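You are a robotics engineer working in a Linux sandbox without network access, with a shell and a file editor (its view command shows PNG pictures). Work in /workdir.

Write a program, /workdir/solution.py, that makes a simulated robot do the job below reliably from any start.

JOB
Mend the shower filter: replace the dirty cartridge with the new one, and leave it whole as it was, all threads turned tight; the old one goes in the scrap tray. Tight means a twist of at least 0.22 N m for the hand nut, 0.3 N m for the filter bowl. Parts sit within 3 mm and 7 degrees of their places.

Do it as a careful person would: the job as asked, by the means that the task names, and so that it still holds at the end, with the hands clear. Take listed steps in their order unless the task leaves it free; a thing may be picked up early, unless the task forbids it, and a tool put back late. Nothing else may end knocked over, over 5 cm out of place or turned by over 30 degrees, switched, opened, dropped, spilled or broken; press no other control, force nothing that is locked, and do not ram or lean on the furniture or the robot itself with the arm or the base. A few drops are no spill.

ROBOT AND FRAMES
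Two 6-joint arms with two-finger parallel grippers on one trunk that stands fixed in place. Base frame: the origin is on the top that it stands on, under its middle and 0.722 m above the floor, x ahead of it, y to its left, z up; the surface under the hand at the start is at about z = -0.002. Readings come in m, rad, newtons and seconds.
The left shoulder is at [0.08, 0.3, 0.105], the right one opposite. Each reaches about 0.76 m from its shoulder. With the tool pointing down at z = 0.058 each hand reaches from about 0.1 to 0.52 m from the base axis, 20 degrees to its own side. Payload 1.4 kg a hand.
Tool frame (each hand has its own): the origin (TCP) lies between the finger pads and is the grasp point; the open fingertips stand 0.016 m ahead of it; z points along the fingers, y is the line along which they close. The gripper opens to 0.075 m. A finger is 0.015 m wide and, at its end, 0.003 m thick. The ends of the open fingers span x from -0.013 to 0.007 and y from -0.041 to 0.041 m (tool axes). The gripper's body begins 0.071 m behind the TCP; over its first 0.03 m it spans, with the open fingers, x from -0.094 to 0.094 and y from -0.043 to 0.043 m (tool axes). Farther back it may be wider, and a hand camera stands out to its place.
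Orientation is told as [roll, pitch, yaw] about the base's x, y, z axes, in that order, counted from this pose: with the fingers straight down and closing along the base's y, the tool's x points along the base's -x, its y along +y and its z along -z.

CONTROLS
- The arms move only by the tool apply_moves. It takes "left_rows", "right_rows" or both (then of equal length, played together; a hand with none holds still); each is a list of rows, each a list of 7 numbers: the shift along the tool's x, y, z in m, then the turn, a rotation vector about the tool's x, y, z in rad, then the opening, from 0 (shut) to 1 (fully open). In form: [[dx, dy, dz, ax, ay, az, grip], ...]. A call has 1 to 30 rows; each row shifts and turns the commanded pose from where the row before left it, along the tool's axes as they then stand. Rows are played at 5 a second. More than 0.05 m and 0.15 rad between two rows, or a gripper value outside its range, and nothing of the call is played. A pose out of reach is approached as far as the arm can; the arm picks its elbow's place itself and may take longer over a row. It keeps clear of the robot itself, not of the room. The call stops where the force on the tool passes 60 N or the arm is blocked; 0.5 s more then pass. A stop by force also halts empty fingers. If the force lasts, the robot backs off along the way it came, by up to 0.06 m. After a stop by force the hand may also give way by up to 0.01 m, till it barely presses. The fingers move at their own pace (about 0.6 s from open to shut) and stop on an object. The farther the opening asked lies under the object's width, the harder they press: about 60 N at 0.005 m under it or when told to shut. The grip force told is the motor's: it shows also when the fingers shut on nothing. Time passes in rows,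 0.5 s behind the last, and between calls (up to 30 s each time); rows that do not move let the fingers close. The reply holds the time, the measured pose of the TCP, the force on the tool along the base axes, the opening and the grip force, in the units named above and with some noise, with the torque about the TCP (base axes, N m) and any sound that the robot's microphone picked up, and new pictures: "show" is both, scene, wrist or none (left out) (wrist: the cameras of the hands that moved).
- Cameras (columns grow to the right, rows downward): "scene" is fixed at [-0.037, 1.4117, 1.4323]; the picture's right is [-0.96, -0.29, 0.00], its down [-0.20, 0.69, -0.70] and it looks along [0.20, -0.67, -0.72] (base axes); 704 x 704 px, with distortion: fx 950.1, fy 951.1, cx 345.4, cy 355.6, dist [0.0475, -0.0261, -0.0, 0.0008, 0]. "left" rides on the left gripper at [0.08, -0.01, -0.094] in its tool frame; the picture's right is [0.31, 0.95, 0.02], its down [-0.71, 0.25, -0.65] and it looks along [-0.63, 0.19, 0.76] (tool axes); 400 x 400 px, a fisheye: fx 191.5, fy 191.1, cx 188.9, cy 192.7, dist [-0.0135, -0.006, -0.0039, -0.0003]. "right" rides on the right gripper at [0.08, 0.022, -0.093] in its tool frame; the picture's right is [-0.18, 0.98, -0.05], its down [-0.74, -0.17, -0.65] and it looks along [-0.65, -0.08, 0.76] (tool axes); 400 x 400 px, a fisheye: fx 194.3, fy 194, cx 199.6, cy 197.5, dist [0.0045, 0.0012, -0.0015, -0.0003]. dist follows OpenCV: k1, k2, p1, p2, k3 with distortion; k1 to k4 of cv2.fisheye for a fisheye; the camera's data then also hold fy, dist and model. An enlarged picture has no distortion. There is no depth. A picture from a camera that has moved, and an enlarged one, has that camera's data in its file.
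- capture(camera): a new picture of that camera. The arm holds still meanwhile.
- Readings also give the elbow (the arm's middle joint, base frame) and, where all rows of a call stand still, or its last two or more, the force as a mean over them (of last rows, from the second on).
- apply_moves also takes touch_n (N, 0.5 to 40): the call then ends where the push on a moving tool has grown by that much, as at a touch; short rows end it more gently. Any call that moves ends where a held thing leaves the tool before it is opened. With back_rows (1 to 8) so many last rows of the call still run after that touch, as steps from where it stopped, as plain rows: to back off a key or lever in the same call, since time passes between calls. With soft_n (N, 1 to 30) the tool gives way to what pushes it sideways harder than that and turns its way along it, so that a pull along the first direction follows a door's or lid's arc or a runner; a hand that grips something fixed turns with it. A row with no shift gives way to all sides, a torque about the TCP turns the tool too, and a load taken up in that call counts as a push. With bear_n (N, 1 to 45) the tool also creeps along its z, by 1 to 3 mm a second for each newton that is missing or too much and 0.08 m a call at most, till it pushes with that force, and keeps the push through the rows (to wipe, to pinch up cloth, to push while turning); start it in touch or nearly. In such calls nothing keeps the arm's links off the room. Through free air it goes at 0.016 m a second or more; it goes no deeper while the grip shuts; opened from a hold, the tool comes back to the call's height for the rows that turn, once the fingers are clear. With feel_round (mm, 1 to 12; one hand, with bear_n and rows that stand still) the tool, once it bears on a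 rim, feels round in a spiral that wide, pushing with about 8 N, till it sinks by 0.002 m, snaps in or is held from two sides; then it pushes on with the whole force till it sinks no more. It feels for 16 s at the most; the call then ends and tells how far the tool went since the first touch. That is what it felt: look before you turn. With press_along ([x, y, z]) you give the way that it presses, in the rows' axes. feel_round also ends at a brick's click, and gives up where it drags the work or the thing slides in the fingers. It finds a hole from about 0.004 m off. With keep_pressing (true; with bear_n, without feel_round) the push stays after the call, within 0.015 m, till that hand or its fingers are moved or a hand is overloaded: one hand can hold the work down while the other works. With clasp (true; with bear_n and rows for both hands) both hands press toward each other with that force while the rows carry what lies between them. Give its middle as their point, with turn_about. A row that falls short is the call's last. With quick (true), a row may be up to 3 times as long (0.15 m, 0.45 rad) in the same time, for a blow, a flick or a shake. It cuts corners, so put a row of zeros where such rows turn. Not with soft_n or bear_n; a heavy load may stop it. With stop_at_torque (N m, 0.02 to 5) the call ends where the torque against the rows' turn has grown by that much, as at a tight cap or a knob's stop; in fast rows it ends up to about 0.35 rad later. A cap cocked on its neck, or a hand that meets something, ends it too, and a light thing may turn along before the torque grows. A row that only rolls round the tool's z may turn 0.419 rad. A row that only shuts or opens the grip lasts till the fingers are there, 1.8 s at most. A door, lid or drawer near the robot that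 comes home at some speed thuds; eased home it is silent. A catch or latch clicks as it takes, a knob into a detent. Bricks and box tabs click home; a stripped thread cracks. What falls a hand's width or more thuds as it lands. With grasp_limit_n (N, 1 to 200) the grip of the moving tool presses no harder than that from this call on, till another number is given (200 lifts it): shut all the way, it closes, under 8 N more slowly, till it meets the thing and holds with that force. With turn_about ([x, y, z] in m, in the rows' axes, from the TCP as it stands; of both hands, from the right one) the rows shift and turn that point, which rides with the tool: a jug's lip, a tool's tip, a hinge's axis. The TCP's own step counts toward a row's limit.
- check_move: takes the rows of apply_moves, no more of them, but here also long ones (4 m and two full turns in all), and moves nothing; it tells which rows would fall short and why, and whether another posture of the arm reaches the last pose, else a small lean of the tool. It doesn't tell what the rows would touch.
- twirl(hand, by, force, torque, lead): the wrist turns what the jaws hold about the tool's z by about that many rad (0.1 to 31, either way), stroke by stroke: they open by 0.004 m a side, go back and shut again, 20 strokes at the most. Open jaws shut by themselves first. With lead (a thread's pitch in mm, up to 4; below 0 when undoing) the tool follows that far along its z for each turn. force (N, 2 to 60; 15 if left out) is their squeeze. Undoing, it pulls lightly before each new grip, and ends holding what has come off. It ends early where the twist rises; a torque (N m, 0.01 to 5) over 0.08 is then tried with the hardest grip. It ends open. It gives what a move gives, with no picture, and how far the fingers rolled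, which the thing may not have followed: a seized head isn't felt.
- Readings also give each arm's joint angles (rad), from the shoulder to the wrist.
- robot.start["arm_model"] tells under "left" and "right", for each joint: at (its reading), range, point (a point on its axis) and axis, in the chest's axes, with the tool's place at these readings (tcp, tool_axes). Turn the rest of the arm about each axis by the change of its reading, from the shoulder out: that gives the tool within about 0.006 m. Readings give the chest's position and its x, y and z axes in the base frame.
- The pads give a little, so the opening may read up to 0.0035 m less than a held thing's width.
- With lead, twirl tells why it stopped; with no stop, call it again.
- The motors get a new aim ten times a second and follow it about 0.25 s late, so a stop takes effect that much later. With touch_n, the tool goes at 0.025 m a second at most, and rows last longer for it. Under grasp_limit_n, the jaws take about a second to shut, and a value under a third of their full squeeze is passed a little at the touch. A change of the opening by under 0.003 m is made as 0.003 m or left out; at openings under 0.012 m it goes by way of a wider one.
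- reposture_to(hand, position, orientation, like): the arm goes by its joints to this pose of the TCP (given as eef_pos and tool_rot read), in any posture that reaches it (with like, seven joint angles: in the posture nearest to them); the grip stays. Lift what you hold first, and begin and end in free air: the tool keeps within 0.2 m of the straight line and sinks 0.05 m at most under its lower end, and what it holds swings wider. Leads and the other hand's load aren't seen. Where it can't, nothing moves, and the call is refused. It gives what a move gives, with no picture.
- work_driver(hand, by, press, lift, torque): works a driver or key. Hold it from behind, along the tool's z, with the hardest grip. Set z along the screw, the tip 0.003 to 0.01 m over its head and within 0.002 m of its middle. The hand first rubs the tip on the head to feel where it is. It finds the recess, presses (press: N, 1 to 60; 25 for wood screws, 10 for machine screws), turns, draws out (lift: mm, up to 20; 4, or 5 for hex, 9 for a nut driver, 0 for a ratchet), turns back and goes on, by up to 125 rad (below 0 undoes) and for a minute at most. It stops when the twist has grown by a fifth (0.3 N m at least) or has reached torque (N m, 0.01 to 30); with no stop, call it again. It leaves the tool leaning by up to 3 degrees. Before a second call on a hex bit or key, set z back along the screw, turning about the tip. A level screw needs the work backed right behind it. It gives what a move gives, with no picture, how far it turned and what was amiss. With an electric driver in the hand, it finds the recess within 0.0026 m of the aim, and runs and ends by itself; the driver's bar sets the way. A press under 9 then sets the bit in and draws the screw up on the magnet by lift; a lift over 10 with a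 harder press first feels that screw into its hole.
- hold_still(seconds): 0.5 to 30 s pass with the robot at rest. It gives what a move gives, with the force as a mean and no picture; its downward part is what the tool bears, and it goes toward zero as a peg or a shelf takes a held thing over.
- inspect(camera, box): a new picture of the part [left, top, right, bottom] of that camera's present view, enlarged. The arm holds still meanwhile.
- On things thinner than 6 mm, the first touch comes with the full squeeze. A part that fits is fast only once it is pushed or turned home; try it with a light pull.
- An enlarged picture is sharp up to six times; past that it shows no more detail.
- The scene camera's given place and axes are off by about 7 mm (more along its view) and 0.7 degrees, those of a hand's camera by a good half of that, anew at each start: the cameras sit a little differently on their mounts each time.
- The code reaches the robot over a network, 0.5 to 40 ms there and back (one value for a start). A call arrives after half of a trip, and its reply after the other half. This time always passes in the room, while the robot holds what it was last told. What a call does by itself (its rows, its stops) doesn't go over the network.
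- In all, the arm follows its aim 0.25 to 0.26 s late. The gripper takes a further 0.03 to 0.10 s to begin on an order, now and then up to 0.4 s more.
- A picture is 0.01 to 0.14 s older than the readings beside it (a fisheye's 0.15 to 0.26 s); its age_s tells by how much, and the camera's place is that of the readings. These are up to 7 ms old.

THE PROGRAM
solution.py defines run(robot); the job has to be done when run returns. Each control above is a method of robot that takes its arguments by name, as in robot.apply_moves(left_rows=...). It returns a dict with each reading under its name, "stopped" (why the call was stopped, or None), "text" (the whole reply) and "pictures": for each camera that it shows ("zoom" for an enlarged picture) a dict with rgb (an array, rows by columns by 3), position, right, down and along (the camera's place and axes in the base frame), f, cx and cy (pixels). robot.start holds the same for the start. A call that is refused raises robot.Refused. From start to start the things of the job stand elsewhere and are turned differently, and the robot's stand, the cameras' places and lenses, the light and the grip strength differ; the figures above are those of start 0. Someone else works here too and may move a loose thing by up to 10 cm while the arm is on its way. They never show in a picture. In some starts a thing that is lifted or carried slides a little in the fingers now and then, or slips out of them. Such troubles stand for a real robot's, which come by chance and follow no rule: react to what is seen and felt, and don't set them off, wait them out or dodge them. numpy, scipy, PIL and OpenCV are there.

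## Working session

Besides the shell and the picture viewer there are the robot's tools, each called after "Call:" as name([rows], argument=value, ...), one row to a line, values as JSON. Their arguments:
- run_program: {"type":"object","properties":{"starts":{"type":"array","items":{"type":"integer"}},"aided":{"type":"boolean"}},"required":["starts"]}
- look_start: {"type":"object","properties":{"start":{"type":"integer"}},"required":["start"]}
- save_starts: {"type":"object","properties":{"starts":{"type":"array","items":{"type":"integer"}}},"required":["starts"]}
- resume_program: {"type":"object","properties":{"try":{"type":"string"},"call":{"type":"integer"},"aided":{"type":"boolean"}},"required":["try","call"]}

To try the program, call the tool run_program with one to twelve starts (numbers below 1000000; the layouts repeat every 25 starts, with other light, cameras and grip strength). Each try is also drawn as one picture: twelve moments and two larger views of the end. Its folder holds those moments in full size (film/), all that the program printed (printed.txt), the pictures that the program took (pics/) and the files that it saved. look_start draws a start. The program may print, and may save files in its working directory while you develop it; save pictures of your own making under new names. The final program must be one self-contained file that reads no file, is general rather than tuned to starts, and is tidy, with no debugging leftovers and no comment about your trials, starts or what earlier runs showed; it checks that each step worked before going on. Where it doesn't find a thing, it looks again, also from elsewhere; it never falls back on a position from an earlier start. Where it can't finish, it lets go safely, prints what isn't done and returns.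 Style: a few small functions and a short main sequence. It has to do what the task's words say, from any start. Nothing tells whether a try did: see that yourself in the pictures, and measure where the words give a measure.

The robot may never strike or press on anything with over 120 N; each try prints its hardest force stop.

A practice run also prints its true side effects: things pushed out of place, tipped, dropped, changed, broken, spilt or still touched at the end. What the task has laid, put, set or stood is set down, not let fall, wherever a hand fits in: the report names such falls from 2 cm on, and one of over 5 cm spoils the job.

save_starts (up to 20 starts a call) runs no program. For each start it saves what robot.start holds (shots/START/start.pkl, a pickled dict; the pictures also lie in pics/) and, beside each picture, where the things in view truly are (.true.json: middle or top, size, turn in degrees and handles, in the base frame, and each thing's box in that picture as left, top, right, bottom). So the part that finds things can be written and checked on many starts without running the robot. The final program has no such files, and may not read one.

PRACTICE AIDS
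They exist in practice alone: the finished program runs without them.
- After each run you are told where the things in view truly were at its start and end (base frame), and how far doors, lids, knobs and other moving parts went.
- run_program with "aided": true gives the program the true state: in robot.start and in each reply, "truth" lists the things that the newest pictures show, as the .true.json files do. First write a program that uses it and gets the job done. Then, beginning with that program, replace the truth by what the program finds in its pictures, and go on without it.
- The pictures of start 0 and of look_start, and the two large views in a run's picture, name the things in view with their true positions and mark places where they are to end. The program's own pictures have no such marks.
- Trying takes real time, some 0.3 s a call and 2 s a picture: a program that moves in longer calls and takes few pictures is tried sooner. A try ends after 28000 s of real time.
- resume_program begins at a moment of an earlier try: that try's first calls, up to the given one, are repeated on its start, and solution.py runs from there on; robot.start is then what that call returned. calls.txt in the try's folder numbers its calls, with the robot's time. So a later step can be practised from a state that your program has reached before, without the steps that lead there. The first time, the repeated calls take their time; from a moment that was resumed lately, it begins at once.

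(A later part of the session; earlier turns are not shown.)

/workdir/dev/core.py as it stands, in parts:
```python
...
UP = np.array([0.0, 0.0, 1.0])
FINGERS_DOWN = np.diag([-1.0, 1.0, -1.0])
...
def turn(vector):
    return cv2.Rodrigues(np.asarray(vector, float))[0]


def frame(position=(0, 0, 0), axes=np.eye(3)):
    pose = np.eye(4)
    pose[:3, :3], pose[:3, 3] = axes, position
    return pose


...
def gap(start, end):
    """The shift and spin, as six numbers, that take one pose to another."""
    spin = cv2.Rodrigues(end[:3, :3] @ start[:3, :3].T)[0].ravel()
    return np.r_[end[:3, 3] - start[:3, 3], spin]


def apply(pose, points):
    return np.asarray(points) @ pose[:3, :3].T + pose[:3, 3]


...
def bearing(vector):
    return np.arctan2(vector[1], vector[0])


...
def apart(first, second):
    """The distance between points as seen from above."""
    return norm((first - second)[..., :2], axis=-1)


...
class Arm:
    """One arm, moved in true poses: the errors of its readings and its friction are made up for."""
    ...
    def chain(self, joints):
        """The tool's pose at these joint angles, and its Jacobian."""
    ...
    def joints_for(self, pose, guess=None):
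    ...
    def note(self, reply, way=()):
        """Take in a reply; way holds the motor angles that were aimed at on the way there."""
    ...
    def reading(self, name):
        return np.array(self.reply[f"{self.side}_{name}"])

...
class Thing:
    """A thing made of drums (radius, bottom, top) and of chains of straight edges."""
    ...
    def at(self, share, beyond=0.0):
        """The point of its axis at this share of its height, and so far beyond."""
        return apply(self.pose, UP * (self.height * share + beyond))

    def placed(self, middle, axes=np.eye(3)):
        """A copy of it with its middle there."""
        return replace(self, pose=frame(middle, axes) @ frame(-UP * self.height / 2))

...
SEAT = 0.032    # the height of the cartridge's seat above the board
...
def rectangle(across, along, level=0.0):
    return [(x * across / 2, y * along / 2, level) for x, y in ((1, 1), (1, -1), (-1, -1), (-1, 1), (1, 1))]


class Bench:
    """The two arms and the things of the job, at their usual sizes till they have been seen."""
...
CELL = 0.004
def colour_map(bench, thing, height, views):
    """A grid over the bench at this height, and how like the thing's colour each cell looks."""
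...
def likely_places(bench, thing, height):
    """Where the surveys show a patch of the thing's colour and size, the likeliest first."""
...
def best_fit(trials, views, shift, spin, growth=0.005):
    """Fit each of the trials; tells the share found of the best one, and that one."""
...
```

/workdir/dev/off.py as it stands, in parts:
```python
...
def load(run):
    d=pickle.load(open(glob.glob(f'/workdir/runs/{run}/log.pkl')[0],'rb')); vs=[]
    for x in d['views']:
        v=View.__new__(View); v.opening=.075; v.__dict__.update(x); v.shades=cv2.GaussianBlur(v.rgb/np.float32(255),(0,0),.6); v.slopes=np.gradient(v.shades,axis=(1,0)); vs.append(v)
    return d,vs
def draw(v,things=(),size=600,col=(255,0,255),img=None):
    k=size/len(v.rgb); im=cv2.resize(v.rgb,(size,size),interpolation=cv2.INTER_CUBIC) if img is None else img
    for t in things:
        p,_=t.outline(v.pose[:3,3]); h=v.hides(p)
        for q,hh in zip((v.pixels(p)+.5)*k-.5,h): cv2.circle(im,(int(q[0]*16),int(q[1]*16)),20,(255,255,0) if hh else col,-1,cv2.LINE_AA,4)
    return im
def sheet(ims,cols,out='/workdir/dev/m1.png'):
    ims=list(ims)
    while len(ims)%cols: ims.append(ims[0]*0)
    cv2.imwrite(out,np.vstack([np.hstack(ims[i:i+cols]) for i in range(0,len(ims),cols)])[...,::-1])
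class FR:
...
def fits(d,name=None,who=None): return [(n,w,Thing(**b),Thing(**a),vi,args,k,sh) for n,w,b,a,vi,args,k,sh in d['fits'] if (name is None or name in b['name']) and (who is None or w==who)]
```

View /workdir/dev/m1.png

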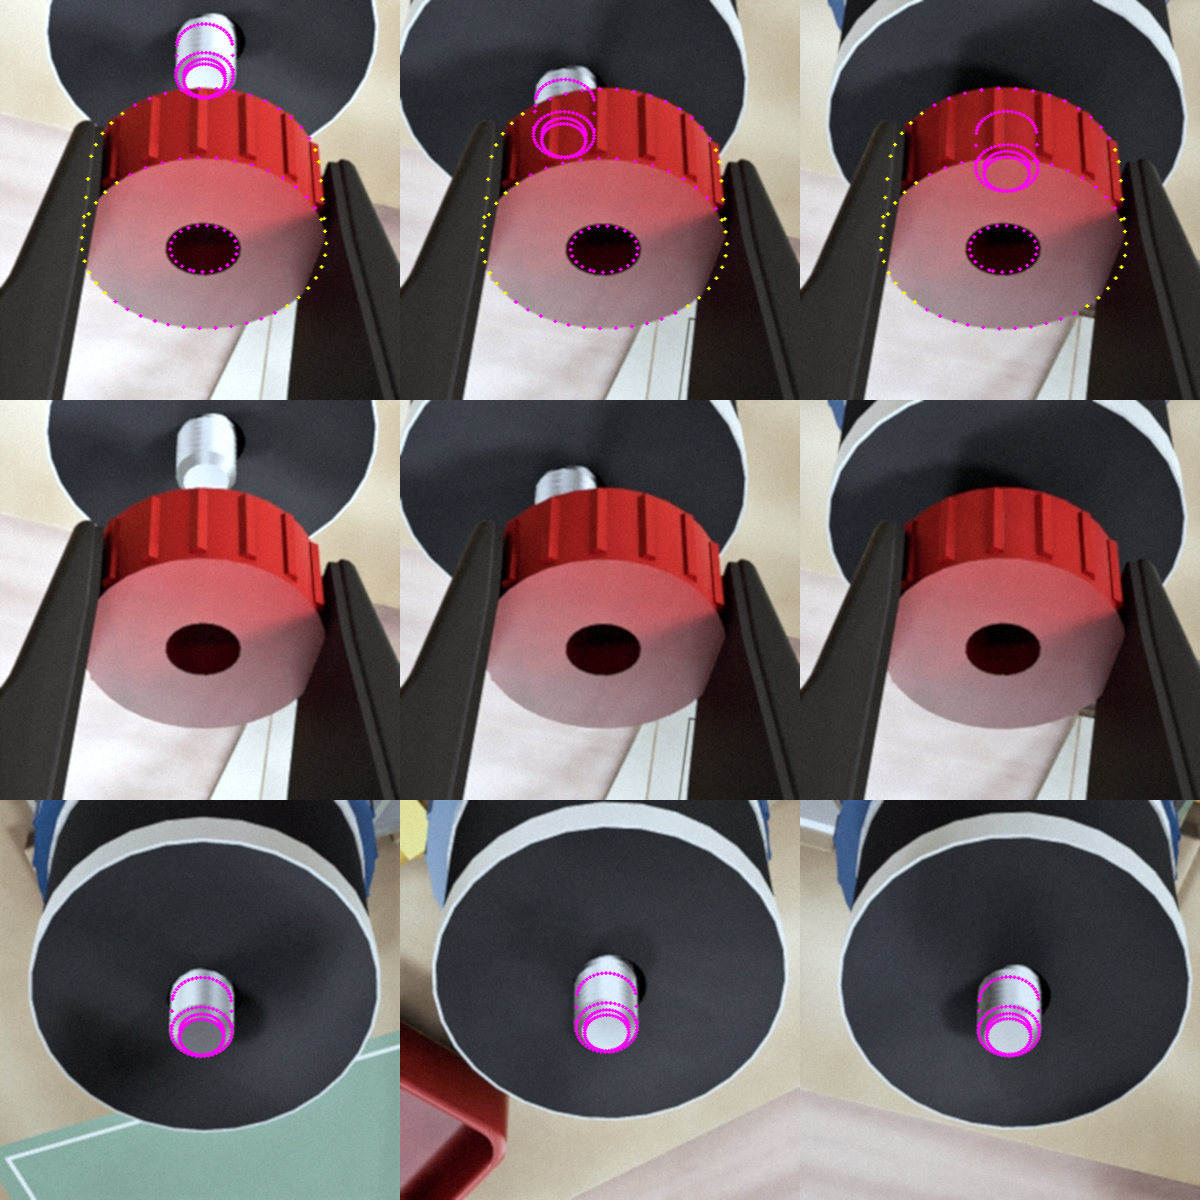

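```bash
cd /workdir/runs && for s in 110 112 113; do echo $s; for p in "hand nut" "filter bowl"; do grep -E "fit (take_hold|best1) $p" 018_start$s/out.txt | sed -E 's/\[ */[/g; s/ *\]/]/g; s/  +/ /g' | awk '{gsub(/\]/,"",$10); printf "%s ", $10}'; echo; done; grep " rod " 018_start$s/out.txt | cut -c1-70; done; cd ../dev; cat > w2.py <<'EOF'
from off import *
d=pickle.load(open('/workdir/runs/018_start113/log.pkl','rb'))
for i in list(range(808,858)):
    n,k,o=d['log'][i]
    rows=np.array(k.get('left_rows',[[0]*7]))
    print(i,n[:5],len(rows),(rows[:,:3].sum(0)*1e3).round(1),(np.array(o['left_eef_pos'])*1e3).round(1),o['left_ft_force'],[(t['centre'],t['yaw'],t['tilt']) for t in o.get('truth',[]) if t['name']=='hand nut'] if n=='inspect' else '')
EOF
python3 w2.py
```

```text
110
120.9 120.8 120.7 121.9 122.2 122.7 122.9 124. 124.3 124.7 125.3 14.7 126.1 125.1 124.5 124.2 123.4 122.8 122.1 121.8 121.2 120.5 120.1 119.9 120.5 119.6 119.3 
95.6 95.8 96. 96.5 97.3 97.8 98.8 99.7 100.5 100.9 63.6 101.7 100.9 99.9 99.2 98.1 97.4 96.7 95.5 96.3 
529    fit best1 rod 0.59 at [ 285.6 -113.1  110.5] d [-0.3  0.2  0.6]
595    fit best1 rod 0.57 at [ 285.5 -113.1  110.7] d [-0.1  0.1  0.2]
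664    fit best1 rod 0.59 at [ 285.4 -113.1  110.7] d [-0.1  0.  -0. ]
731    fit best1 rod 0.51 at [ 285.6 -113.4  119. ] d [ 0.2 -0.3  0.4]
112
129.5 129.1 129.5 130.1 130.6 131.1 131.9 132.2 132.9 133.4 133.7 135.1 
104.5 105. 104.8 104.8 106.1 106.7 107.6 108.4 110.3 110.3 84.2 
562    fit best1 rod 0.46 at [337.5 212.  119.7] d [-0.   0.6  0.3] ti
113
122.3 122. 122.6 123.2 123.6 124.2 124.5 125.2 125.8 126.7 127.1 127.8 11. 
95.3 95.8 96. 96.3 96.8 97.7 98.5 99.6 100.9 101.2 102.7 
563    fit best1 rod 0.56 at [361.5 276.1 110.9] d [-1.5  1.1  0.9] ti
637    fit best1 rod 0.60 at [361.7 275.9 111. ] d [ 0.2 -0.2  0.1] ti
707    fit best1 rod 0.57 at [361.7 276.  110.7] d [-0.   0.2 -0.3] ti
779    fit best1 rod 0.53 at [362.  276.1 118.8] d [ 0.3  0.  -0.1] ti
808 apply 1 [-0.5 -0.3 -0.4] [359.  280.5 147.1] [0.1, 0.0, -0.9] 
809 apply 3 [ 2.4 -0.4 11.7] [359.7 280.6 142.6] [3.5, 0.1, 5.4] 
810 apply 1 [0.6 0.1 3.7] [359.6 280.7 142.4] [-0.5, -0.9, 5.7] 
811 apply 3 [ -2.4  -0.2 -13.9] [358.8 280.5 149.1] [-2.9, 0.1, -0.7] Traceback (most recent call last):
  File "/workdir/dev/w2.py", line 6, in <module>
    print(i,n[:5],len(rows),(rows[:,:3].sum(0)*1e3).round(1),(np.array(o['left_eef_pos'])*1e3).round(1),o['left_ft_force'],[(t['centre'],t['yaw'],t['tilt']) for t in o.get('truth',[]) if t['name']=='hand nut'] if n=='inspect' else '')
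                                                                       ~^^^^^^^^^^^^^^^^
KeyError: 'left_eef_pos'
```

```bash
cd /workdir/dev; cat > w2.py <<'EOF'
from off import *
d=pickle.load(open('/workdir/runs/018_start113/log.pkl','rb'))
for i in list(range(812,858)):
    n,k,o=d['log'][i]
    rows=np.array(k.get('left_rows',[[0]*7]))
    if n=='inspect': print([(t['centre'],t['yaw'],t['tilt']) for t in o.get('truth',[]) if t['name'] in('hand nut','filter head')]); continue
    print(i,len(rows),(rows[:,:3].sum(0)*1e3).round(1),(np.array(o['left_eef_pos'])*1e3).round(1),o['left_ft_force'])
print([(t['centre'],t.get('size')) for t in d['log'][0][2]['truth'] if t['name'] in('hand nut','filter head','carbon block')])
EOF
python3 w2.py
```

```text
[([0.362, 0.28, 0.137], -80.0, 0), ([0.363, 0.275, 0.066], -101.0, 0)]
813 1 [ 1.5 -7.4  6. ] [359.6 274.4 147.8] [0.9, 0.9, 0.7]
814 1 [0.1 0.  1.7] [358.8 274.  144.8] [1.4, 0.3, 1.1]
815 1 [-0.9  0.  -3.4] [358.3 273.9 144.9] [-2.4, 1.5, -1.5]
816 1 [-0.8  0.  -0.5] [359.5 273.6 145.8] [-3.6, -0.2, -1.4]
817 3 [2.2 0.2 8.8] [359.6 274.2 141.9] [2.2, 0.5, 4.7]
818 1 [0.5 0.1 3.7] [359.6 274.4 141.6] [1.6, 0.7, 6.7]
819 3 [ -2.3  -0.1 -14.5] [359.3 274.2 143.6] [-2.2, -0.3, -2.0]
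[([0.363, 0.275, 0.131], -79.0, 0), ([0.363, 0.275, 0.066], -100.0, 0)]
821 1 [1.  4.5 6.1] [360.1 275.9 142.8] [2.2, -1.2, 1.7]
822 1 [ 0.   0.6 -3. ] [359.9 276.  143. ] [1.8, -1.2, 0.7]
823 1 [-0.1  0.5 -1.6] [359.9 276.7 144.6] [1.1, -0.3, 0.2]
824 1 [-0.5  0.2 -3.5] [358.8 277.5 144.9] [-0.3, -1.0, -2.8]
825 1 [-1.8 -1.2 -0.3] [360.4 277.8 146.1] [2.2, -1.5, -0.2]
826 3 [ 3.3 -0.8 11. ] [359.9 277.7 142.5] [2.8, -0.2, 4.5]
827 1 [0.5 0.1 3.6] [359.9 278.  142.3] [3.1, -0.6, 7.2]
828 3 [ -2.3  -0.3 -13.9] [359.  278.  148.3] [-2.4, 0.0, -1.0]
[([0.363, 0.277, 0.136], -79.0, 1), ([0.363, 0.275, 0.066], -100.0, 0)]
830 1 [ 1.1 -0.7  6.1] [360.8 277.6 146.9] [1.7, -0.4, 1.8]
831 1 [ 2.7 -2.9  0.6] [359.3 276.  145.7] [-1.6, 1.6, -0.4]
832 1 [-3.1 -0.7 -2.3] [358.9 274.5 145. ] [-1.2, 0.7, -0.5]
833 1 [-0.6  0.1 -0.4] [359.6 274.9 145.7] [-2.7, 0.0, -1.6]
834 3 [1.8 0.1 8.3] [360.7 274.1 142.1] [2.3, -0.3, 4.3]
835 1 [0.6 0.1 3.7] [360.6 274.1 141.8] [1.7, 0.5, 7.8]
836 3 [ -2.4  -0.2 -14.2] [360.1 274.  143.8] [-1.8, 0.3, -2.2]
[([0.363, 0.275, 0.131], -68.0, 0), ([0.364, 0.275, 0.066], -100.0, 0)]
838 1 [0.9 0.2 6. ] [360.9 274.3 142.4] [2.7, -0.3, 1.2]
839 1 [-0.7  3.5 -6.7] [360.3 275.8 143.3] [-0.6, -0.7, -1.5]
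840 1 [ 0.   0.5 -1.6] [360.5 276.  144.4] [-0.5, 0.0, -2.9]
841 1 [ 0.1  0.5 -1. ] [360.6 276.3 144.7] [-0.6, -0.5, -2.5]
842 1 [ 0.2  0.1 -0.8] [359.7 276.2 145.7] [-0.6, -0.3, -2.2]
843 3 [ 1.1 -0.2 12.2] [360.9 276.1 141.9] [2.8, -0.7, 4.3]
844 1 [0.6 0.1 3.7] [360.9 276.1 141.7] [1.4, -1.2, 4.1]
845 3 [ -2.4  -0.2 -13.8] [359.6 276.3 148.9] [-2.9, -0.3, -2.5]
[([0.362, 0.275, 0.136], -68.0, 0), ([0.364, 0.275, 0.066], -100.0, 0)]
847 1 [ 1.6 -0.2  4.2] [359.9 276.1 147.3] [2.4, -0.7, 1.8]
848 1 [0.  0.9 2.8] [359.1 276.4 145.1] [1.8, -0.8, 1.3]
849 1 [-0.9  0.1 -2.9] [359.2 276.8 145.1] [-3.0, -0.4, -1.9]
850 1 [-0.4  0.  -0.4] [358.8 276.9 145.2] [-2.6, -0.8, -1.3]
851 1 [-0.6 -2.8 -0.4] [359.7 276.1 146.4] [-3.6, 1.2, -2.3]
852 3 [ 2.5 -0.2  9.6] [360.2 274.6 142.6] [4.9, -0.2, 5.4]
853 1 [0.6 0.1 3.7] [360.2 274.6 142.2] [2.8, 0.4, 7.4]
854 3 [ -2.3  -0.1 -14.9] [359.7 274.7 144.4] [-2.0, 0.8, -3.0]
[([0.363, 0.275, 0.131], -71.0, 0), ([0.364, 0.275, 0.066], -100.0, 0)]
856 1 [ 1.6 -2.2  4.1] [359.9 274.1 144.4] [2.3, 0.5, 2.0]
857 1 [-0.6 -1.6 -3.4] [359.9 273.8 144.5] [2.4, 0.0, 0.3]
[([0.363, 0.274, 0.1], [0.044, 0.044, 0.031]), ([0.363, 0.274, 0.124], [0.027, 0.027, 0.012]), ([0.363, 0.274, 0.066], [0.093, 0.077, 0.118])]
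```

```bash
cd /workdir/dev; cat >> off.py <<'EOF'

def joints_log(d,side='left'):
    arm=Arm(FR(d['log'][0][2]),side); cmd=arm.read_pose; q=arm.motors; out={}
    for i,(n,k,o) in enumerate(d['log']):
        if n=='reposture_to' and k['hand']==side:
            cmd=frame(k['position'],Rotation.from_euler('xyz',k['orientation']).as_matrix()@FINGERS_DOWN); q=arm.joints_for(cmd,q)
        elif n=='apply_moves' and side+'_rows' in k:
            for r in k[side+'_rows']: cmd=cmd@frame(r[:3],turn(r[3:6])); q=arm.joints_for(cmd,q)
        else: continue
        arm.note(o,[q]); J=arm.chain(arm.motors)[1]
        out[i]=dict(q=q,m=arm.motors,cmd=cmd,pose=arm.read_pose,tau=J.T@np.r_[arm.reading('ft_force'),arm.reading('ft_torque')],J=J,o=o,k=k)
    return out
EOF
cat > w2.py <<'EOF'
from off import *
d=pickle.load(open('/workdir/runs/018_start113/log.pkl','rb'))
L=joints_log(d); m0=L[811]['m']
print(L[811]['J'][:3].round(3))
for i in [809,810,811,813,814,815,816,817,818,819,821,822,823,824,825,826,827,828,834,835,836,843,844,845]:
    x=L[i]; print(i,'z',round(x['cmd'][2,3]*1e3,1),round(x['pose'][2,3]*1e3,1),'cmd',((x['q']-m0)*1e3).round(0),'meas',((x['m']-m0)*1e3).round(0),'tau',x['tau'].round(2))
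EOF
python3 w2.py
```

```text
[[-0.02   0.044 -0.215 -0.243  0.01  -0.002]
 [-0.299 -0.003  0.013  0.014  0.166 -0.044]
 [-0.    -0.28  -0.232  0.019 -0.002  0.   ]]
809 z 139.7 142.6 cmd [ -2.  -6.  44. -44.   2.   5.] meas [ -0.  -2.  28. -29.   0.  -0.] tau [-0.13 -1.36 -2.01 -0.72 -0.01  0.03]
810 z 135.9 142.4 cmd [ -2.   2.  51. -48.   3.   5.] meas [ -1.  -9.  37. -38.   0.   1.] tau [ 0.3  -1.64 -1.26  0.18 -0.21  0.03]
811 z 150.0 149.1 cmd [ -2.   7. -12.   5.   2.   5.] meas [0. 0. 0. 0. 0. 0.] tau [ 0.05  0.06  0.78  0.68 -0.   -0.02]
813 z 143.9 147.8 cmd [ 24.   4.  16. -17.   8.  18.] meas [20.  2.  3. -8.  3. 10.] tau [-0.29 -0.17 -0.35 -0.2   0.14 -0.04]
814 z 142.2 144.8 cmd [ 24.   8.  18. -19.   8.  20.] meas [ 20.   2.  15. -15.   1.  13.] tau [-0.11 -0.23 -0.53 -0.28  0.04 -0.03]
815 z 145.7 144.9 cmd [24. 10.  2. -7.  8. 20.] meas [ 21.   2.  15. -13.   1.  14.] tau [-0.33  0.3   0.87  0.56  0.17 -0.11]
816 z 146.3 145.8 cmd [23. 11. -2. -6.  8. 20.] meas [ 22.   3.   9. -13.   1.  14.] tau [ 0.18  0.22  1.08  0.82 -0.11 -0.  ]
817 z 137.3 141.9 cmd [ 23.   2.  45. -44.   8.  19.] meas [ 21.   2.  26. -28.   3.  14.] tau [-0.18 -1.23 -1.56 -0.42  0.02 -0.05]
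818 z 133.6 141.6 cmd [ 23.  10.  51. -48.   8.  18.] meas [ 20.  -3.  33. -35.   4.  13.] tau [-0.23 -1.87 -1.95 -0.3   0.09 -0.05]
819 z 148.2 143.6 cmd [ 23.  13. -11.   5.   8.  18.] meas [20. 16.  4. -5.  3. 13.] tau [ 0.17  0.44  0.9   0.44 -0.07 -0.  ]
821 z 142.1 142.8 cmd [ 10.  10.  16. -18.   6.   5.] meas [ 15.  15.   8. -11.   2.   8.] tau [ 0.31 -0.34 -0.85 -0.47 -0.19  0.05]
822 z 145.0 143.0 cmd [  7.   0.  16. -18.   6.   6.] meas [ 15.  14.   9. -11.   3.  10.] tau [ 0.29 -0.1  -0.55 -0.42 -0.14  0.08]
823 z 146.6 144.6 cmd [  5.  -5.  15. -18.   5.   6.] meas [ 13.   7.   9. -13.   4.  10.] tau [ 0.08 -0.01 -0.29 -0.27 -0.08 -0.  ]
824 z 150.2 144.9 cmd [ 4. -6.  3. -7.  5.  6.] meas [11.  8.  8. -7.  5. 11.] tau [ 0.31  0.73  0.65 -0.05 -0.19  0.05]
825 z 150.7 146.1 cmd [  4.  -8.   2. -14.  -2.   6.] meas [  7.   4.   7. -13.  -1.   9.] tau [ 0.38  0.17 -0.43 -0.54 -0.19  0.08]
826 z 139.4 142.5 cmd [  7.  -6.  45. -45.  -2.   6.] meas [  9.  -4.  31. -34.   2.  11.] tau [ 0.02 -1.12 -1.64 -0.57 -0.03 -0.01]
827 z 135.7 142.3 cmd [  7.   2.  51. -49.  -2.   6.] meas [  8.  -4.  32. -34.   2.  10.] tau [ 0.06 -1.87 -2.35 -0.61 -0.06  0.07]
828 z 149.8 148.3 cmd [  7.   7. -11.   4.  -2.   6.] meas [ 7.  0.  3. -4.  1.  9.] tau [ 0.02  0.14  0.71  0.52 -0.02  0.03]
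834 z 137.4 142.1 cmd [ 22.   2.  45. -45.  -1.  10.] meas [ 20.   7.  20. -27.   2.  13.] tau [ 0.04 -1.17 -1.56 -0.53  0.05 -0.01]
835 z 133.6 141.8 cmd [ 22.   9.  51. -49.  -1.  10.] meas [ 19.  -1.  29. -36.   1.  13.] tau [-0.21 -2.08 -2.14 -0.21  0.02  0.01]
836 z 148.0 143.8 cmd [ 22.  13. -11.   4.  -1.  10.] meas [ 20.  10.   9. -14.   1.  11.] tau [-0.09  0.56  0.92  0.41  0.04  0.04]
843 z 139.7 141.9 cmd [  8.  -4.  42. -43.  -1.   6.] meas [ 12.  -3.  31. -39.  -0.  12.] tau [ 0.12 -1.11 -1.64 -0.62 -0.1   0.05]
844 z 136.0 141.7 cmd [  8.   3.  48. -48.  -0.   6.] meas [ 12.  -3.  32. -40.  -1.  12.] tau [ 0.31 -1.09 -1.29 -0.28 -0.21  0.07]
845 z 149.9 148.9 cmd [  8.   9. -14.   6.  -1.   6.] meas [11.  2. -2. -2. -2. 11.] tau [ 0.15  0.55  1.17  0.63 -0.04  0.02]
```

```bash
cd /workdir/runs && for s in 110 112 113; do grep "comes_off sw" 018_start$s/out.txt | sed -E 's/\[ */[/g; s/  +/ /g' | awk '{printf "%.1f ", 5-$9}'; echo; done; awk '$1>=360 && $1<=397' 018_start113/out.txt | sed -E 's/  +/ /g' | cut -c1-140; cd ../dev; cat > w2.py <<'EOF'
from off import *
for s in (110,112,113):
    d=pickle.load(open(f'/workdir/runs/018_start{s}/log.pkl','rb'))
    for name in ('hand nut','filter bowl'):
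        last=None; out=[]
        for i,(n,k,o) in enumerate(d['log']):
            for t in o.get('truth',[]):
                if t['name']==name and (last is None or abs(t['yaw']-last)>6): out.append((i,round(t['centre'][2]*1e3),round(t['yaw']))); last=t['yaw']
        print(s,name,' '.join(f'{a}:{b}/{c}' for a,b,c in out))
EOF
python3 w2.py
```

```text
0.3 0.2 0.2 0.3 0.5 0.6 4.8 0.2 0.5 0.4 0.3 0.3 0.4 0.3 0.2 7.1 0.3 0.7 
0.0 0.2 0.1 0.3 0.3 0.2 3.9 0.4 0.3 0.4 0.3 0.3 0.4 0.3 0.2 0.3 6.3 
0.3 0.4 0.0 0.3 -0.1 0.0 2.8 3.7 0.3 0.3 0.3 0.1 0.2 0.3 0.2 0.2 2.0 3.4 
360 swing_to sw1.45 z 128.8 lag [ 0.3 0.1 0.3 10.2] w 26.0 Tz -0.07 ([0.362, 0.274, 0.066], -100.0, 0)
362 comes_off sw1.45 z 129.1 lag [ 0.7 -0.1 4.8 3. ] w 26.0 Tz -0.04 ([0.362, 0.274, 0.066], -100.0, 0)
363 < comes_off left hand nut z 128.9 lag [ 0.1 -0.1 0.1 2.4] w 26.0 Tz 0.01 ([0.362, 0.274, 0.066], -100.0, 0)
368 fit take_hold hand nut 0.63 at [361.5 275.7 126.7] d [ 0.6 -0. 0.3] tilt [0. 0.1] s1.030 err [-0.5 1.7 -2.3] 0
371 < shut_on left hand nut 30 z 129.2 lag [-0. 0.5 0.2 5.1] w 25.0 Tz 0.03 ([0.362, 0.274, 0.066], -100.0, 0)
372 swing_to sw1.45 z 129.6 lag [ 0.1 -0.1 0.3 8.6] w 24.6 Tz -0.05 ([0.362, 0.274, 0.066], -100.0, 0)
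374 comes_off sw1.45 z 130.0 lag [ 0.5 -0.1 4.8 1.3] w 24.6 Tz -0.01 ([0.362, 0.274, 0.066], -100.0, 0)
375 < comes_off left hand nut z 129.8 lag [-0.1 -0.1 0.2 1.3] w 24.6 Tz -0.02 ([0.362, 0.274, 0.066], -100.0, 0)
380 fit take_hold hand nut 0.62 at [361.5 275.6 127.1] d [ 0.6 -0.2 -0.2] tilt [0. 0.2] s1.030 err [-0.5 1.6 -1.9] 0
382 < shut_on left hand nut 30 z 128.8 lag [0.4 0.1 1. 7.7] w 25.8 Tz -0.03 ([0.362, 0.274, 0.066], -100.0, 0)
383 swing_to sw1.45 z 129.3 lag [-0.1 0.3 1. 4.6] w 25.6 Tz -0.04 ([0.362, 0.274, 0.066], -100.0, 0)
385 comes_off sw1.45 z 131.5 lag [ 0.5 0.2 3. -1.2] w 25.6 Tz -0.02 ([0.362, 0.274, 0.066], -100.0, 0)
386 < comes_off left hand nut z 130.5 lag [-0.5 -0.3 -0.2 -2.8] w 25.6 Tz 0.0 ([0.363, 0.275, 0.066], -100.0, 0)
391 fit take_hold hand nut 0.61 at [361.8 275.8 127.8] d [ 0.8 0.4 -1.1] tilt [ 0. -0.2] s1.030 err [-1.2 0.8 -2.2] 0
394 < shut_on left hand nut 200 z 130.5 lag [-0.6 0.7 -0. 3.5] w 26.0 Tz 0.0 ([0.363, 0.275, 0.066], -101.0, 0)
395 swing_to sw1.45 z 129.3 lag [-0.3 -1.1 1.8 9.4] w 26.0 Tz -0.03 ([0.363, 0.275, 0.066], -101.0, 0)
397 comes_off sw1.45 z 133.1 lag [-0.5 -1.1 1.6 -1.5] w 26.0 Tz -0.04 ([0.363, 0.275, 0.066], -101.0, 0)
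397 < comes_off left hand nut True z 133.1 lag [-0.5 -1.1 1.6 -1.5] w 26.0 Tz -0.04 ([0.363, 0.275, 0.066], -101.0, 0)
110 hand nut 9:122/-107 258:122/60 266:123/-133 279:123/33 290:124/-164 302:124/3 315:125/169 328:125/-28 340:126/140 352:126/-53 366:127/113 369:132/30 372:160/55 375:79/32 749:161/75 778:126/-92 786:126/103 796:125/-64 806:125/129 814:124/-36 824:123/160 835:123/-8 845:122/-173 856:122/25 867:121/-141 877:121/54 888:120/-29 901:120/-36 906:120/-43
110 filter bowl 0:98/-76 129:99/90 140:99/-122 152:100/26 165:101/175 176:102/-36 188:103/112 199:103/-99 212:103/51 215:109/-23 218:217/2 950:202/-24 984:103/-172 994:102/40 1004:101/-108 1012:100/85 1021:99/-81 1032:98/113 1044:98/-26 1057:98/-34 1062:98/-42
112 hand nut 9:123/57 270:124/-137 280:124/33 294:125/-161 307:126/-2 321:126/167 332:127/-27 345:127/134 358:128/-59 369:128/107 381:129/-91 395:130/76 398:134/-7 401:155/26
112 filter bowl 0:99/-97 131:101/51 142:102/-160 156:103/-11 170:103/138 182:103/-75 194:106/74 208:105/-137 222:106/14 225:112/-59 228:214/-14
113 hand nut 0:124/-43 274:125/123 285:125/-73 298:126/97 312:127/-97 323:127/67 335:128/-124 348:128/44 360:129/-150 372:129/13 383:130/-180 386:131/180 395:130/-16 398:135/-98 401:162/-71 796:163/-81 834:130/-67
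113 filter bowl 0:99/-10 129:101/155 138:101/-57 151:101/92 164:102/-119 177:103/29 189:105/177 202:105/-34 215:105/116 228:105/-94 231:108/-168 234:220/-133
```

```bash
cd /workdir
python3 - <<'EOF'
import glob,json
rows={}
for f in sorted(glob.glob('shots/*/pics/*.true.json')+glob.glob('shots/*/*.true.json')):
    d=json.load(open(f)); s=f.split('/')[1]
    for t in (d if isinstance(d,list) else d.get('things',[])):
        if 'centre' in t: rows.setdefault(int(s),{})[t['name']]=t
for s,r in sorted(rows.items()):
    g=lambda n:(round(r[n]['centre'][2]*1e3) if n in r else None)
    print(s,[g(n) for n in('dirty cartridge','spacer disc','carbon block','hand nut','filter bowl')],r.get('filter head',{}).get('tilt'),r.get('filter head',{}).get('yaw'),r.get('service board',{}).get('yaw'),r.get('new cartridge',{}).get('centre'),r.get('new cartridge',{}).get('tilt'))
EOF
```

```text
0 [58, 80, 99, None, 98] 0 -101.0 -101.0 [0.188, -0.256, 0.017] 90
1 [62, 83, 102, None, 100] 6 -109.0 -94.0 [0.267, -0.223, 0.015] 0
2 [62, 85, 105, None, 104] 0 -82.0 -82.0 [0.316, -0.153, 0.023] 21
3 [55, 78, 99, 120, 96] 0 -81.0 -81.0 [0.341, -0.523, 0.021] 0
4 [53, 75, 94, None, 92] 0 -101.0 -101.0 [0.18, -0.207, 0.017] 23
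5 [62, 85, 105, None, 105] 0 -101.0 -101.0 [0.167, -0.121, 0.024] 22
7 [56, 78, 97, None, 96] 0 -104.0 -104.0 [0.208, -0.228, 0.024] 0
8 [52, 74, 93, None, 92] 0 -104.0 -104.0 [0.243, -0.299, 0.02] 0
9 [63, 85, 105, None, 103] 0 -64.0 -98.0 [0.23, -0.208, 0.024] 0
10 [58, 80, 100, 122, 98] 0 -76.0 -76.0 [0.385, -0.506, 0.026] 0
11 [54, 76, 95, None, 93] 0 -83.0 -83.0 [0.228, -0.238, 0.021] 0
12 [57, 81, 101, None, 99] 0 -97.0 -97.0 [0.304, -0.242, 0.024] 0
13 [58, 81, 100, 124, 99] 0 -100.0 -100.0 [0.299, -0.003, 0.025] 0
14 [58, 80, 99, None, 97] 0 -93.0 -93.0 [0.218, -0.205, 0.021] 21
16 [55, 77, 96, 116, 94] 0 -101.0 -101.0 [0.205, -0.382, 0.024] 0
17 [60, 82, 101, 122, 99] 0 -76.0 -76.0 [0.321, -0.188, 0.028] 0
19 [63, 86, 106, None, 105] 0 -91.0 -91.0 [0.238, -0.158, 0.03] 0
20 [61, 84, 105, None, 103] 0 -91.0 -91.0 [0.164, -0.152, 0.027] 0
23 [52, 74, 93, None, 92] 0 -100.0 -100.0 [0.231, -0.227, 0.02] 0
```

```bash
cd /workdir/dev; cat > w1.py <<'EOF'
from off import *
ims=[]
for s in (109,114):
    d,vs=load(f'017_start{s}')
    f=[f for f in fits(d,'bowl')][-1]
    T=d['extra']['T']; print(s,[(n,T[n]['centre'],T[n]['yaw'],T[n]['tilt']) for n in ('filter head','service board')])
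    ims+=[draw(vs[i],[],400) for i in f[4]]
sheet(ims,3)
EOF
python3 w1.py
```

```text
109 [('filter head', [0.353, 0.234, 0.07], -66.0, 8), ('service board', [0.308, 0.147, 0.004], -98.0, 0)]
114 [('filter head', [0.304, 0.264, 0.068], -94.0, 5), ('service board', [0.3, 0.187, 0.006], -94.0, 0)]
```

View /workdir/dev/m1.png

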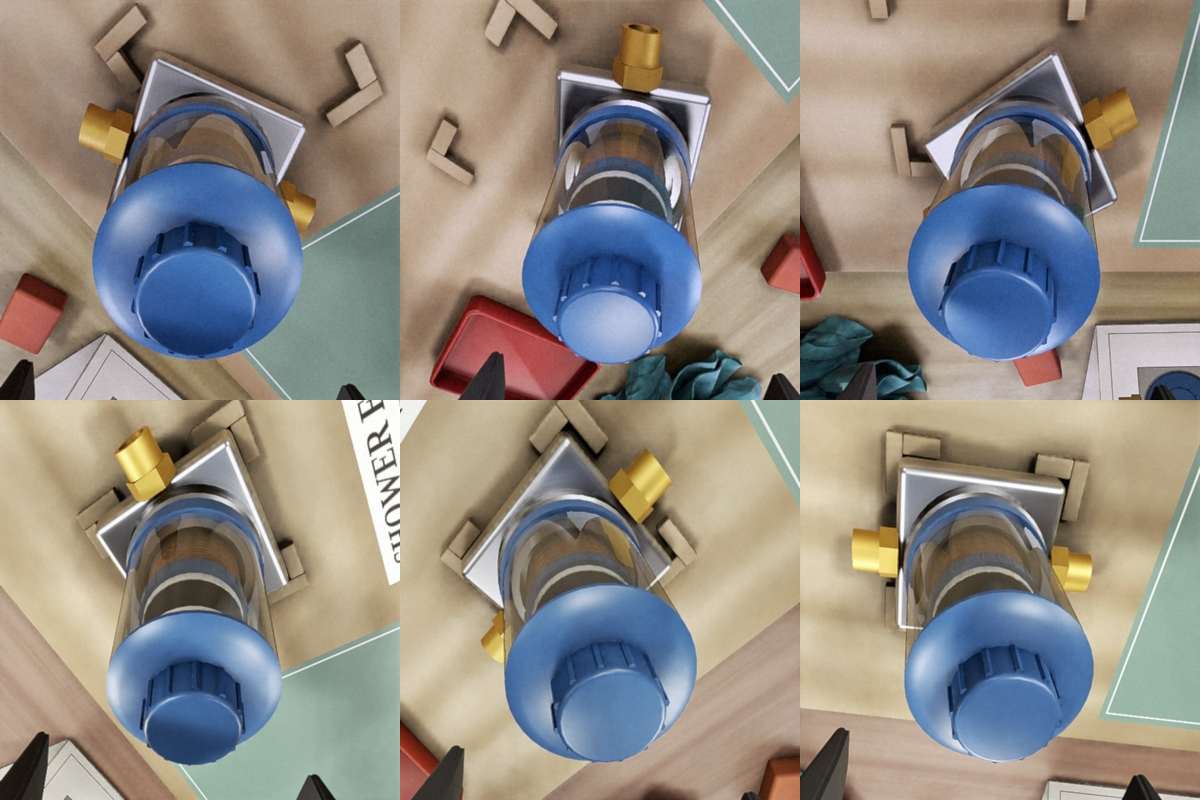

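```bash
cd /workdir/dev; cat v2.py | head -20; cat > w3.py <<'EOF'
from off import *
RUNS=sorted(os.path.basename(p) for p in glob.glob('/workdir/runs/01[5678]_*'))
def setup(run):
    d,vs=load(run); b=Bench(FR(d['log'][0][2])); T={}
    for n,k,o in d['log'][:115]:
        for t in o.get('truth',[]):
            if 'centre' in t: T.setdefault(t['name'],t)
    for a in b.arms: a.views=[v for v in vs if v.side==a.side and v.fisheye and v.n<=81][:19]
    return d,vs,b,T
if __name__=='__main__':
  ims=[]
  for run in RUNS:
    try: d,vs,b,T=setup(run)
    except Exception as e: print(run,e); continue
    if 'service board' not in T: continue
    B=T['service board']; s=max(B['size'])/.775; top=B['centre'][2]+.006; yaw=np.radians(B['yaw']+90)
    true=np.r_[B['centre'][:2],top]+turn(UP*yaw)@[0,.27*s,0]
    w=min(b.arms,key=lambda a:apart(np.array(T['filter head']['centre']),a.base))
    pts,like=colour_map(b,b.mat,top,w.views)
    patches,count=label(gaussian_filter(like,2)>.5)
    p=max((pts[patches==n+1] for n in range(count)),key=len)
    mid,sides,ang=cv2.minAreaRect(np.float32(p[:,:2])); ang=(ang+45)%90-45
    print(run,((np.array(mid)-true[:2])*1e3).round(0),(np.array(sides)/s*1e3).round(0),round(ang-np.degrees(yaw),1))
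    i,j=int((true[0]-.08)/CELL),int((true[1]+.64)/CELL); im=np.pad(like,50)[i+10:i+90,j+10:j+90]
    ims.append(cv2.resize(np.dstack([im*255]*3).astype(np.uint8),(120,120)))
  sheet(ims,8)
EOF
python3 w3.py
```

```text
from off import *
RUNS=[os.path.basename(p) for p in sorted(glob.glob('/workdir/runs/01[56]_start*')) if os.path.exists(p+'/log.pkl')]
def ortho(views,z,step=.003):
    X,Y=np.meshgrid(np.arange(.56,.08,-step),np.arange(.62,-.62,-step),indexing='ij'); P=np.dstack([X,Y,X*0+z]); cs=[]
    for v in views:
        px=v.pixels(P); c=sample(v.shades,px); ok=v.shows(px)&~v.hides(P.reshape(-1,3)).reshape(X.shape)&(norm(P-v.pose[:3,3],axis=-1)<.5); c[~ok]=np.nan; cs.append(c)
    n=np.isfinite(np.array(cs)[...,0]).sum(0); m=np.nan_to_num(np.nanmean(cs,0)); m[n<3]=0
    return (m*255).astype(np.uint8)
if __name__=='__main__':
    import warnings; warnings.simplefilter('ignore')
    ims=[]
    for r in RUNS[int(sys.argv[1]):int(sys.argv[2])]:
        d,vs=load(r)
        for h in (vs[13:],vs[:13]):
            im=ortho(h,.02); cv2.putText(im,r[-3:],(2,155),0,.5,(255,0,255)); ims.append(im)
    sheet(ims,4)
015_start100 [ 3. -0.] [185. 177.] 0.5
015_start102 [ 52. -53.] [289. 281.] -8.0
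015_start103 [-14.  34.] [160.  69.] -9.0
015_start104 [12.  4.] [193. 186.] -0.3
015_start105 [ 8. -9.] [195. 184.] -0.3
015_start107 [-12. -10.] [192. 182.] -0.0
015_start108 [-19.  -8.] [188. 176.] -0.0
015_start109 [ -4. -12.] [188. 178.] -0.6
015_start110 [13. -2.] [135. 168.] 3.5
015_start111 [-17.  -0.] [169. 177.] -1.8
016_start112 [-3. -0.] [186. 176.] 0.7
016_start113 [-3. -4.] [195. 183.] -0.6
016_start114 [-12.  -4.] [185. 181.] -0.1
016_start116 [-14.  -2.] [184. 168.] 0.7
016_start117 [ 21. -41.] [181. 107.] -59.0
016_start118 [ -3. -14.] [167. 167.] -8.0
016_start119 [ 65. -77.] [50. 42.] 1.0
016_start120 [ 66. -83.] [45. 35.] 34.7
016_start123 [ 43. -73.] [56. 43.] -16.6
017_start100 [ 2. -1.] [188. 178.] -0.0
017_start103 [-3. -5.] [159. 178.] 5.0
017_start105 [  6. -10.] [195. 183.] -0.3
017_start107 [-13.  -9.] [195. 183.] -1.3
017_start109 [ -3. -12.] [189. 180.] -0.7
017_start114 [-14.  -4.] [192. 182.] 0.4
018_start110 [ 12. -14.] [158. 174.] -2.7
018_start112 [-2.  3.] [202. 185.] -0.6
018_start113 [-4. -4.] [196. 183.] -0.6
```

View /workdir/dev/m1.png

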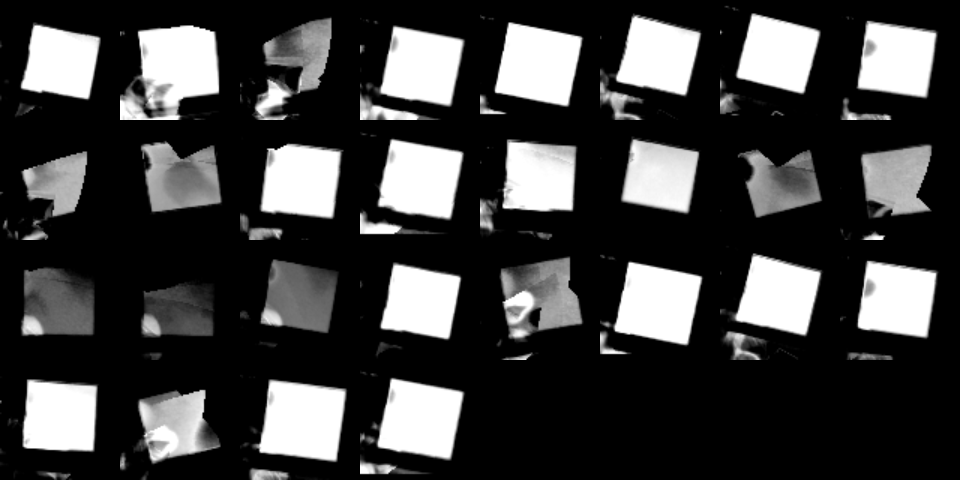

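```bash
cd /workdir/dev; cat > w4.py <<'EOF'
from w3 import *
for run in RUNS:
    d,vs,b,T=setup(run)
    if 'service board' not in T: continue
    B=T['service board']; s=max(B['size'])/.775; top=B['centre'][2]+.006; yaw=np.radians(B['yaw']+90)
    true=np.r_[B['centre'][:2],top]+turn(UP*yaw)@[0,.27*s,0]
    w=min(b.arms,key=lambda a:apart(np.array(T['filter head']['centre']),a.base)); b.mat.scale=s; t=time.time()
    P=likely_places(b,b.mat,top); k=apart(P,true).argmin(); out=[]
    for j,p in enumerate(P[:max(k+1,2)]):
        guess=b.mat.placed(p)
        trials=[guess.placed(p+[dx,0,0],turn(UP*a)) for a in(-.2,0,.2) for dx in (-.02,0,.02)]
        views=min(b.arms,key=lambda a:apart(p,a.base)).views
        sh,best=best_fit(trials,views,(.007,.007,.004),(.01,.01,.06))
        out.append(f'{((p-true)*1e3)[:2].round(0)} {sh:.2f} {((best.at(0)-true)*1e3).round(0)} {np.degrees(bearing(best.pose[:3,0])-yaw):.1f}' if j==k else f'false {sh:.2f}')
    print(run[-3:],out,round(time.time()-t),flush=True)
EOF
timeout 560 python3 w4.py
```

```text
100 ['[ 1. -2.] 0.67 [ 0.  3. -6.] -0.3', 'false 0.33'] 5
102 ['[ 6. -7.] 0.56 [-1.  1. -4.] -0.8', 'false 0.16'] 5
103 ['[ 6. -6.] 0.72 [-15.  -1.   2.] 0.5', 'false 0.17'] 5
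104 ['[4. 8.] 0.64 [11.  6. -6.] -0.4', 'false 0.35'] 5
105 ['[ 2. -7.] 0.71 [17. -4. -5.] -0.4', 'false 0.38'] 6
107 ['[-17.  -8.] 0.67 [-15.  -1.  -4.] 0.3', 'false 0.18'] 5
108 ['[-25.  -6.] 0.72 [-10.  -7. -10.] -0.3', 'false 0.37'] 6
109 ['[ -6. -10.] 0.65 [ 3. -6. -5.] -0.5', 'false 0.22'] 5
110 ['[13.  6.] 0.71 [ 3. -6. -7.] 0.1', 'false 0.31'] 5
111 ['[ -0. -15.] 0.75 [-17.   0.   5.] 0.7', 'false 0.27'] 5
112 ['[-7.  3.] 0.63 [ 1.  4. -8.] 0.0', 'false 0.28'] 5
113 ['[-9. -6.] 0.60 [-1. -2. -8.] -0.8', 'false 0.19'] 5
114 ['[-11.  -5.] 0.64 [-10.  -0.  -4.] -0.3', 'false 0.27'] 5
116 ['[-10.  -1.] 0.70 [-10.  -3.  -6.] 0.0', 'false 0.32'] 6
117 ['[ 17. -21.] 0.70 [-11.  -2.  -5.] 0.4', 'false 0.25'] 5
118 ['[5. 6.] 0.73 [-7. -3. -6.] 0.4'] 3
119 ['[ 23. -23.] 0.66 [-2. -6. -4.] -0.3', 'false 0.31'] 5
120 ['[ 42. -36.] 0.31 [ 26. -34.  -7.] -0.2', 'false 0.31'] 5
123 ['[ -2. -18.] 0.69 [-14.  -0.  -5.] -0.2', 'false 0.22'] 5
100 ['[-3. -2.] 0.67 [ 7.  1. -7.] -0.2', 'false 0.32'] 8
103 ['[-10.  14.] 0.71 [-15.  -1.   1.] 0.2', 'false 0.26'] 7
105 ['[-2. -7.] 0.68 [12. -8. -6.] -0.5', 'false 0.21'] 8
107 ['[-17.  -8.] 0.65 [-13.  -5.  -3.] 0.1', 'false 0.17'] 8
109 ['[ -6. -10.] 0.65 [-1. -9. -5.] -0.4', 'false 0.21'] 8
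114 ['[-15.  -5.] 0.67 [-18.   4.  -3.] 0.2', 'false 0.24'] 8
110 ['[ 9. 10.] 0.68 [ 3. -2. -4.] -0.1', 'false 0.24'] 7
112 ['[-7.  7.] 0.66 [-6.  4.  1.] -0.2', 'false 0.24'] 8
113 ['[-13.  -6.] 0.59 [ 6.  3. -7.] -0.8', 'false 0.18'] 8
```

```bash
cd /workdir/dev; cat > w5.py <<'EOF'
from w3 import *
BLOCK=np.array([(23,39),(39,39),(39,23),(46,23),(46,46),(23,46),(23,39)])/1000
cr=Thing('cradle',chains=[[(x*a,y*b,.0065) for a,b in BLOCK] for x in(1,-1) for y in (1,-1)])
ims=[]
for run in RUNS:
    if run<'017': continue
    d,vs,b,T=setup(run)
    f=[f for f in fits(d,'bowl') if f[0]<100][-1]; views=[vs[i] for i in f[4]]; bowl=f[3]; s=bowl.scale
    mat=[f for f in fits(d,'mat')][-1][3]
    cr.scale=s; t=time.time(); res=[]
    for dx,dy in itertools.product((-.012,0,.012),repeat=2):
        g=replace(cr,pose=mat.pose@frame(np.array([.003+dx,-.195+dy,0])*s))
        sh,best=best_fit([g],views,(.005,.005,.002),(.005,.005,.02),0); res.append((sh,best))
    sh,best=max(res,key=lambda r:r[0])
    whole=Thing('filter',[(r,a+SEAT,c+SEAT) for r,a,c in b.bowl.drums],chains=[rectangle(.0756,.0756,.012)],scale=s)
    tr=[replace(whole,pose=bowl.pose@frame(-UP*SEAT*s,turn(UP*a))) for a in np.arange(-.7,.8,.2)]
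    s2=[best_fit([x],views,.001,(.01,.01,.1))[0] for x in tr]; wb=tr[np.argmax(s2)]
    print(run[-3:],f'{sh:.2f}',(apply(inv(mat.pose),best.at(0))/s*1e3).round(1),'others',[round(r[0],2).item() for r in res if norm(r[1].at(0)-best.at(0))>.002],'| filter',np.round(s2,2),(apply(inv(best.pose),wb.at(0))*1e3).round(1),np.degrees(gap(best.pose,wb.pose)[3:]).round(1),round(time.time()-t))
    if run[-3:] in('109','114'): ims+=[draw(v,[wb],400,(0,255,0),draw(v,[best],400)) for v in views]
sheet(ims,3)
EOF
timeout 560 python3 w5.py
```

```text
100 0.40 [  -1.8 -191.5   -0.6] others [0.23, 0.28, 0.25, 0.25, 0.34, 0.34] | filter [0.42 0.43 0.5  0.5  0.42 0.42 0.41 0.42] [ 2.7 -1.   0. ] [-0.1 -0.4  0.1] 4
103 0.42 [   4.3 -193.3    1.2] others [0.21, 0.33, 0.25, 0.33, 0.31, 0.26, 0.28] | filter [0.43 0.42 0.43 0.44 0.52 0.51 0.44 0.43] [ 1.5  0.1 -2.2] [ 0.9 -0.1  0. ] 3
105 0.47 [  -2.9 -196.3    1.2] others [0.36, 0.23, 0.33, 0.21, 0.28, 0.28] | filter [0.45 0.48 0.55 0.55 0.46 0.45 0.45 0.45] [ 0.8 -0.2  1.5] [-0.2  0.1  0.2] 3
107 0.41 [  -2.3 -196.8    0.5] others [0.32, 0.22, 0.31, 0.33, 0.28, 0.27] | filter [0.45 0.46 0.53 0.53 0.44 0.44 0.43 0.44] [ 0.6 -0.   1.9] [-0.3 -0.1 -0.1] 3
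109 0.36 [   0.8 -193.3    1.6] others [0.15, 0.2, 0.27, 0.18, 0.28, 0.16] | filter [0.39 0.4  0.38 0.39 0.41 0.46 0.45 0.4 ] [38.4 21.7  7.2] [ 2.5 -7.5 27.4] 3
114 0.41 [   3.5 -197.9    1.7] others [0.31, 0.31, 0.18, 0.29, 0.24] | filter [0.43 0.43 0.46 0.51 0.52 0.44 0.43 0.43] [-0.3 -1.7  2. ] [-4.5  0.3  2.6] 3
110 0.42 [  -2.9 -197.7    1.9] others [0.31, 0.32, 0.35, 0.28, 0.24, 0.35, 0.22] | filter [0.44 0.43 0.43 0.45 0.53 0.53 0.47 0.45] [ 1.5  0.7 -0.1] [-0.  -0.4 -0.4] 4
112 0.46 [   4.1 -198.     1.9] others [0.34, 0.35, 0.18, 0.27, 0.22] | filter [0.43 0.44 0.52 0.52 0.5  0.43 0.42 0.43] [ 1.4 -0.8 -1. ] [-0.3 -0.4 -0.2] 3
113 0.43 [  -2.4 -191.6   -0.2] others [0.26, 0.33, 0.26, 0.2, 0.33, 0.33] | filter [0.42 0.43 0.49 0.49 0.43 0.43 0.41 0.41] [ 1.2 -0.3 -0.4] [ 0.2 -0.3 -0.3] 3
```

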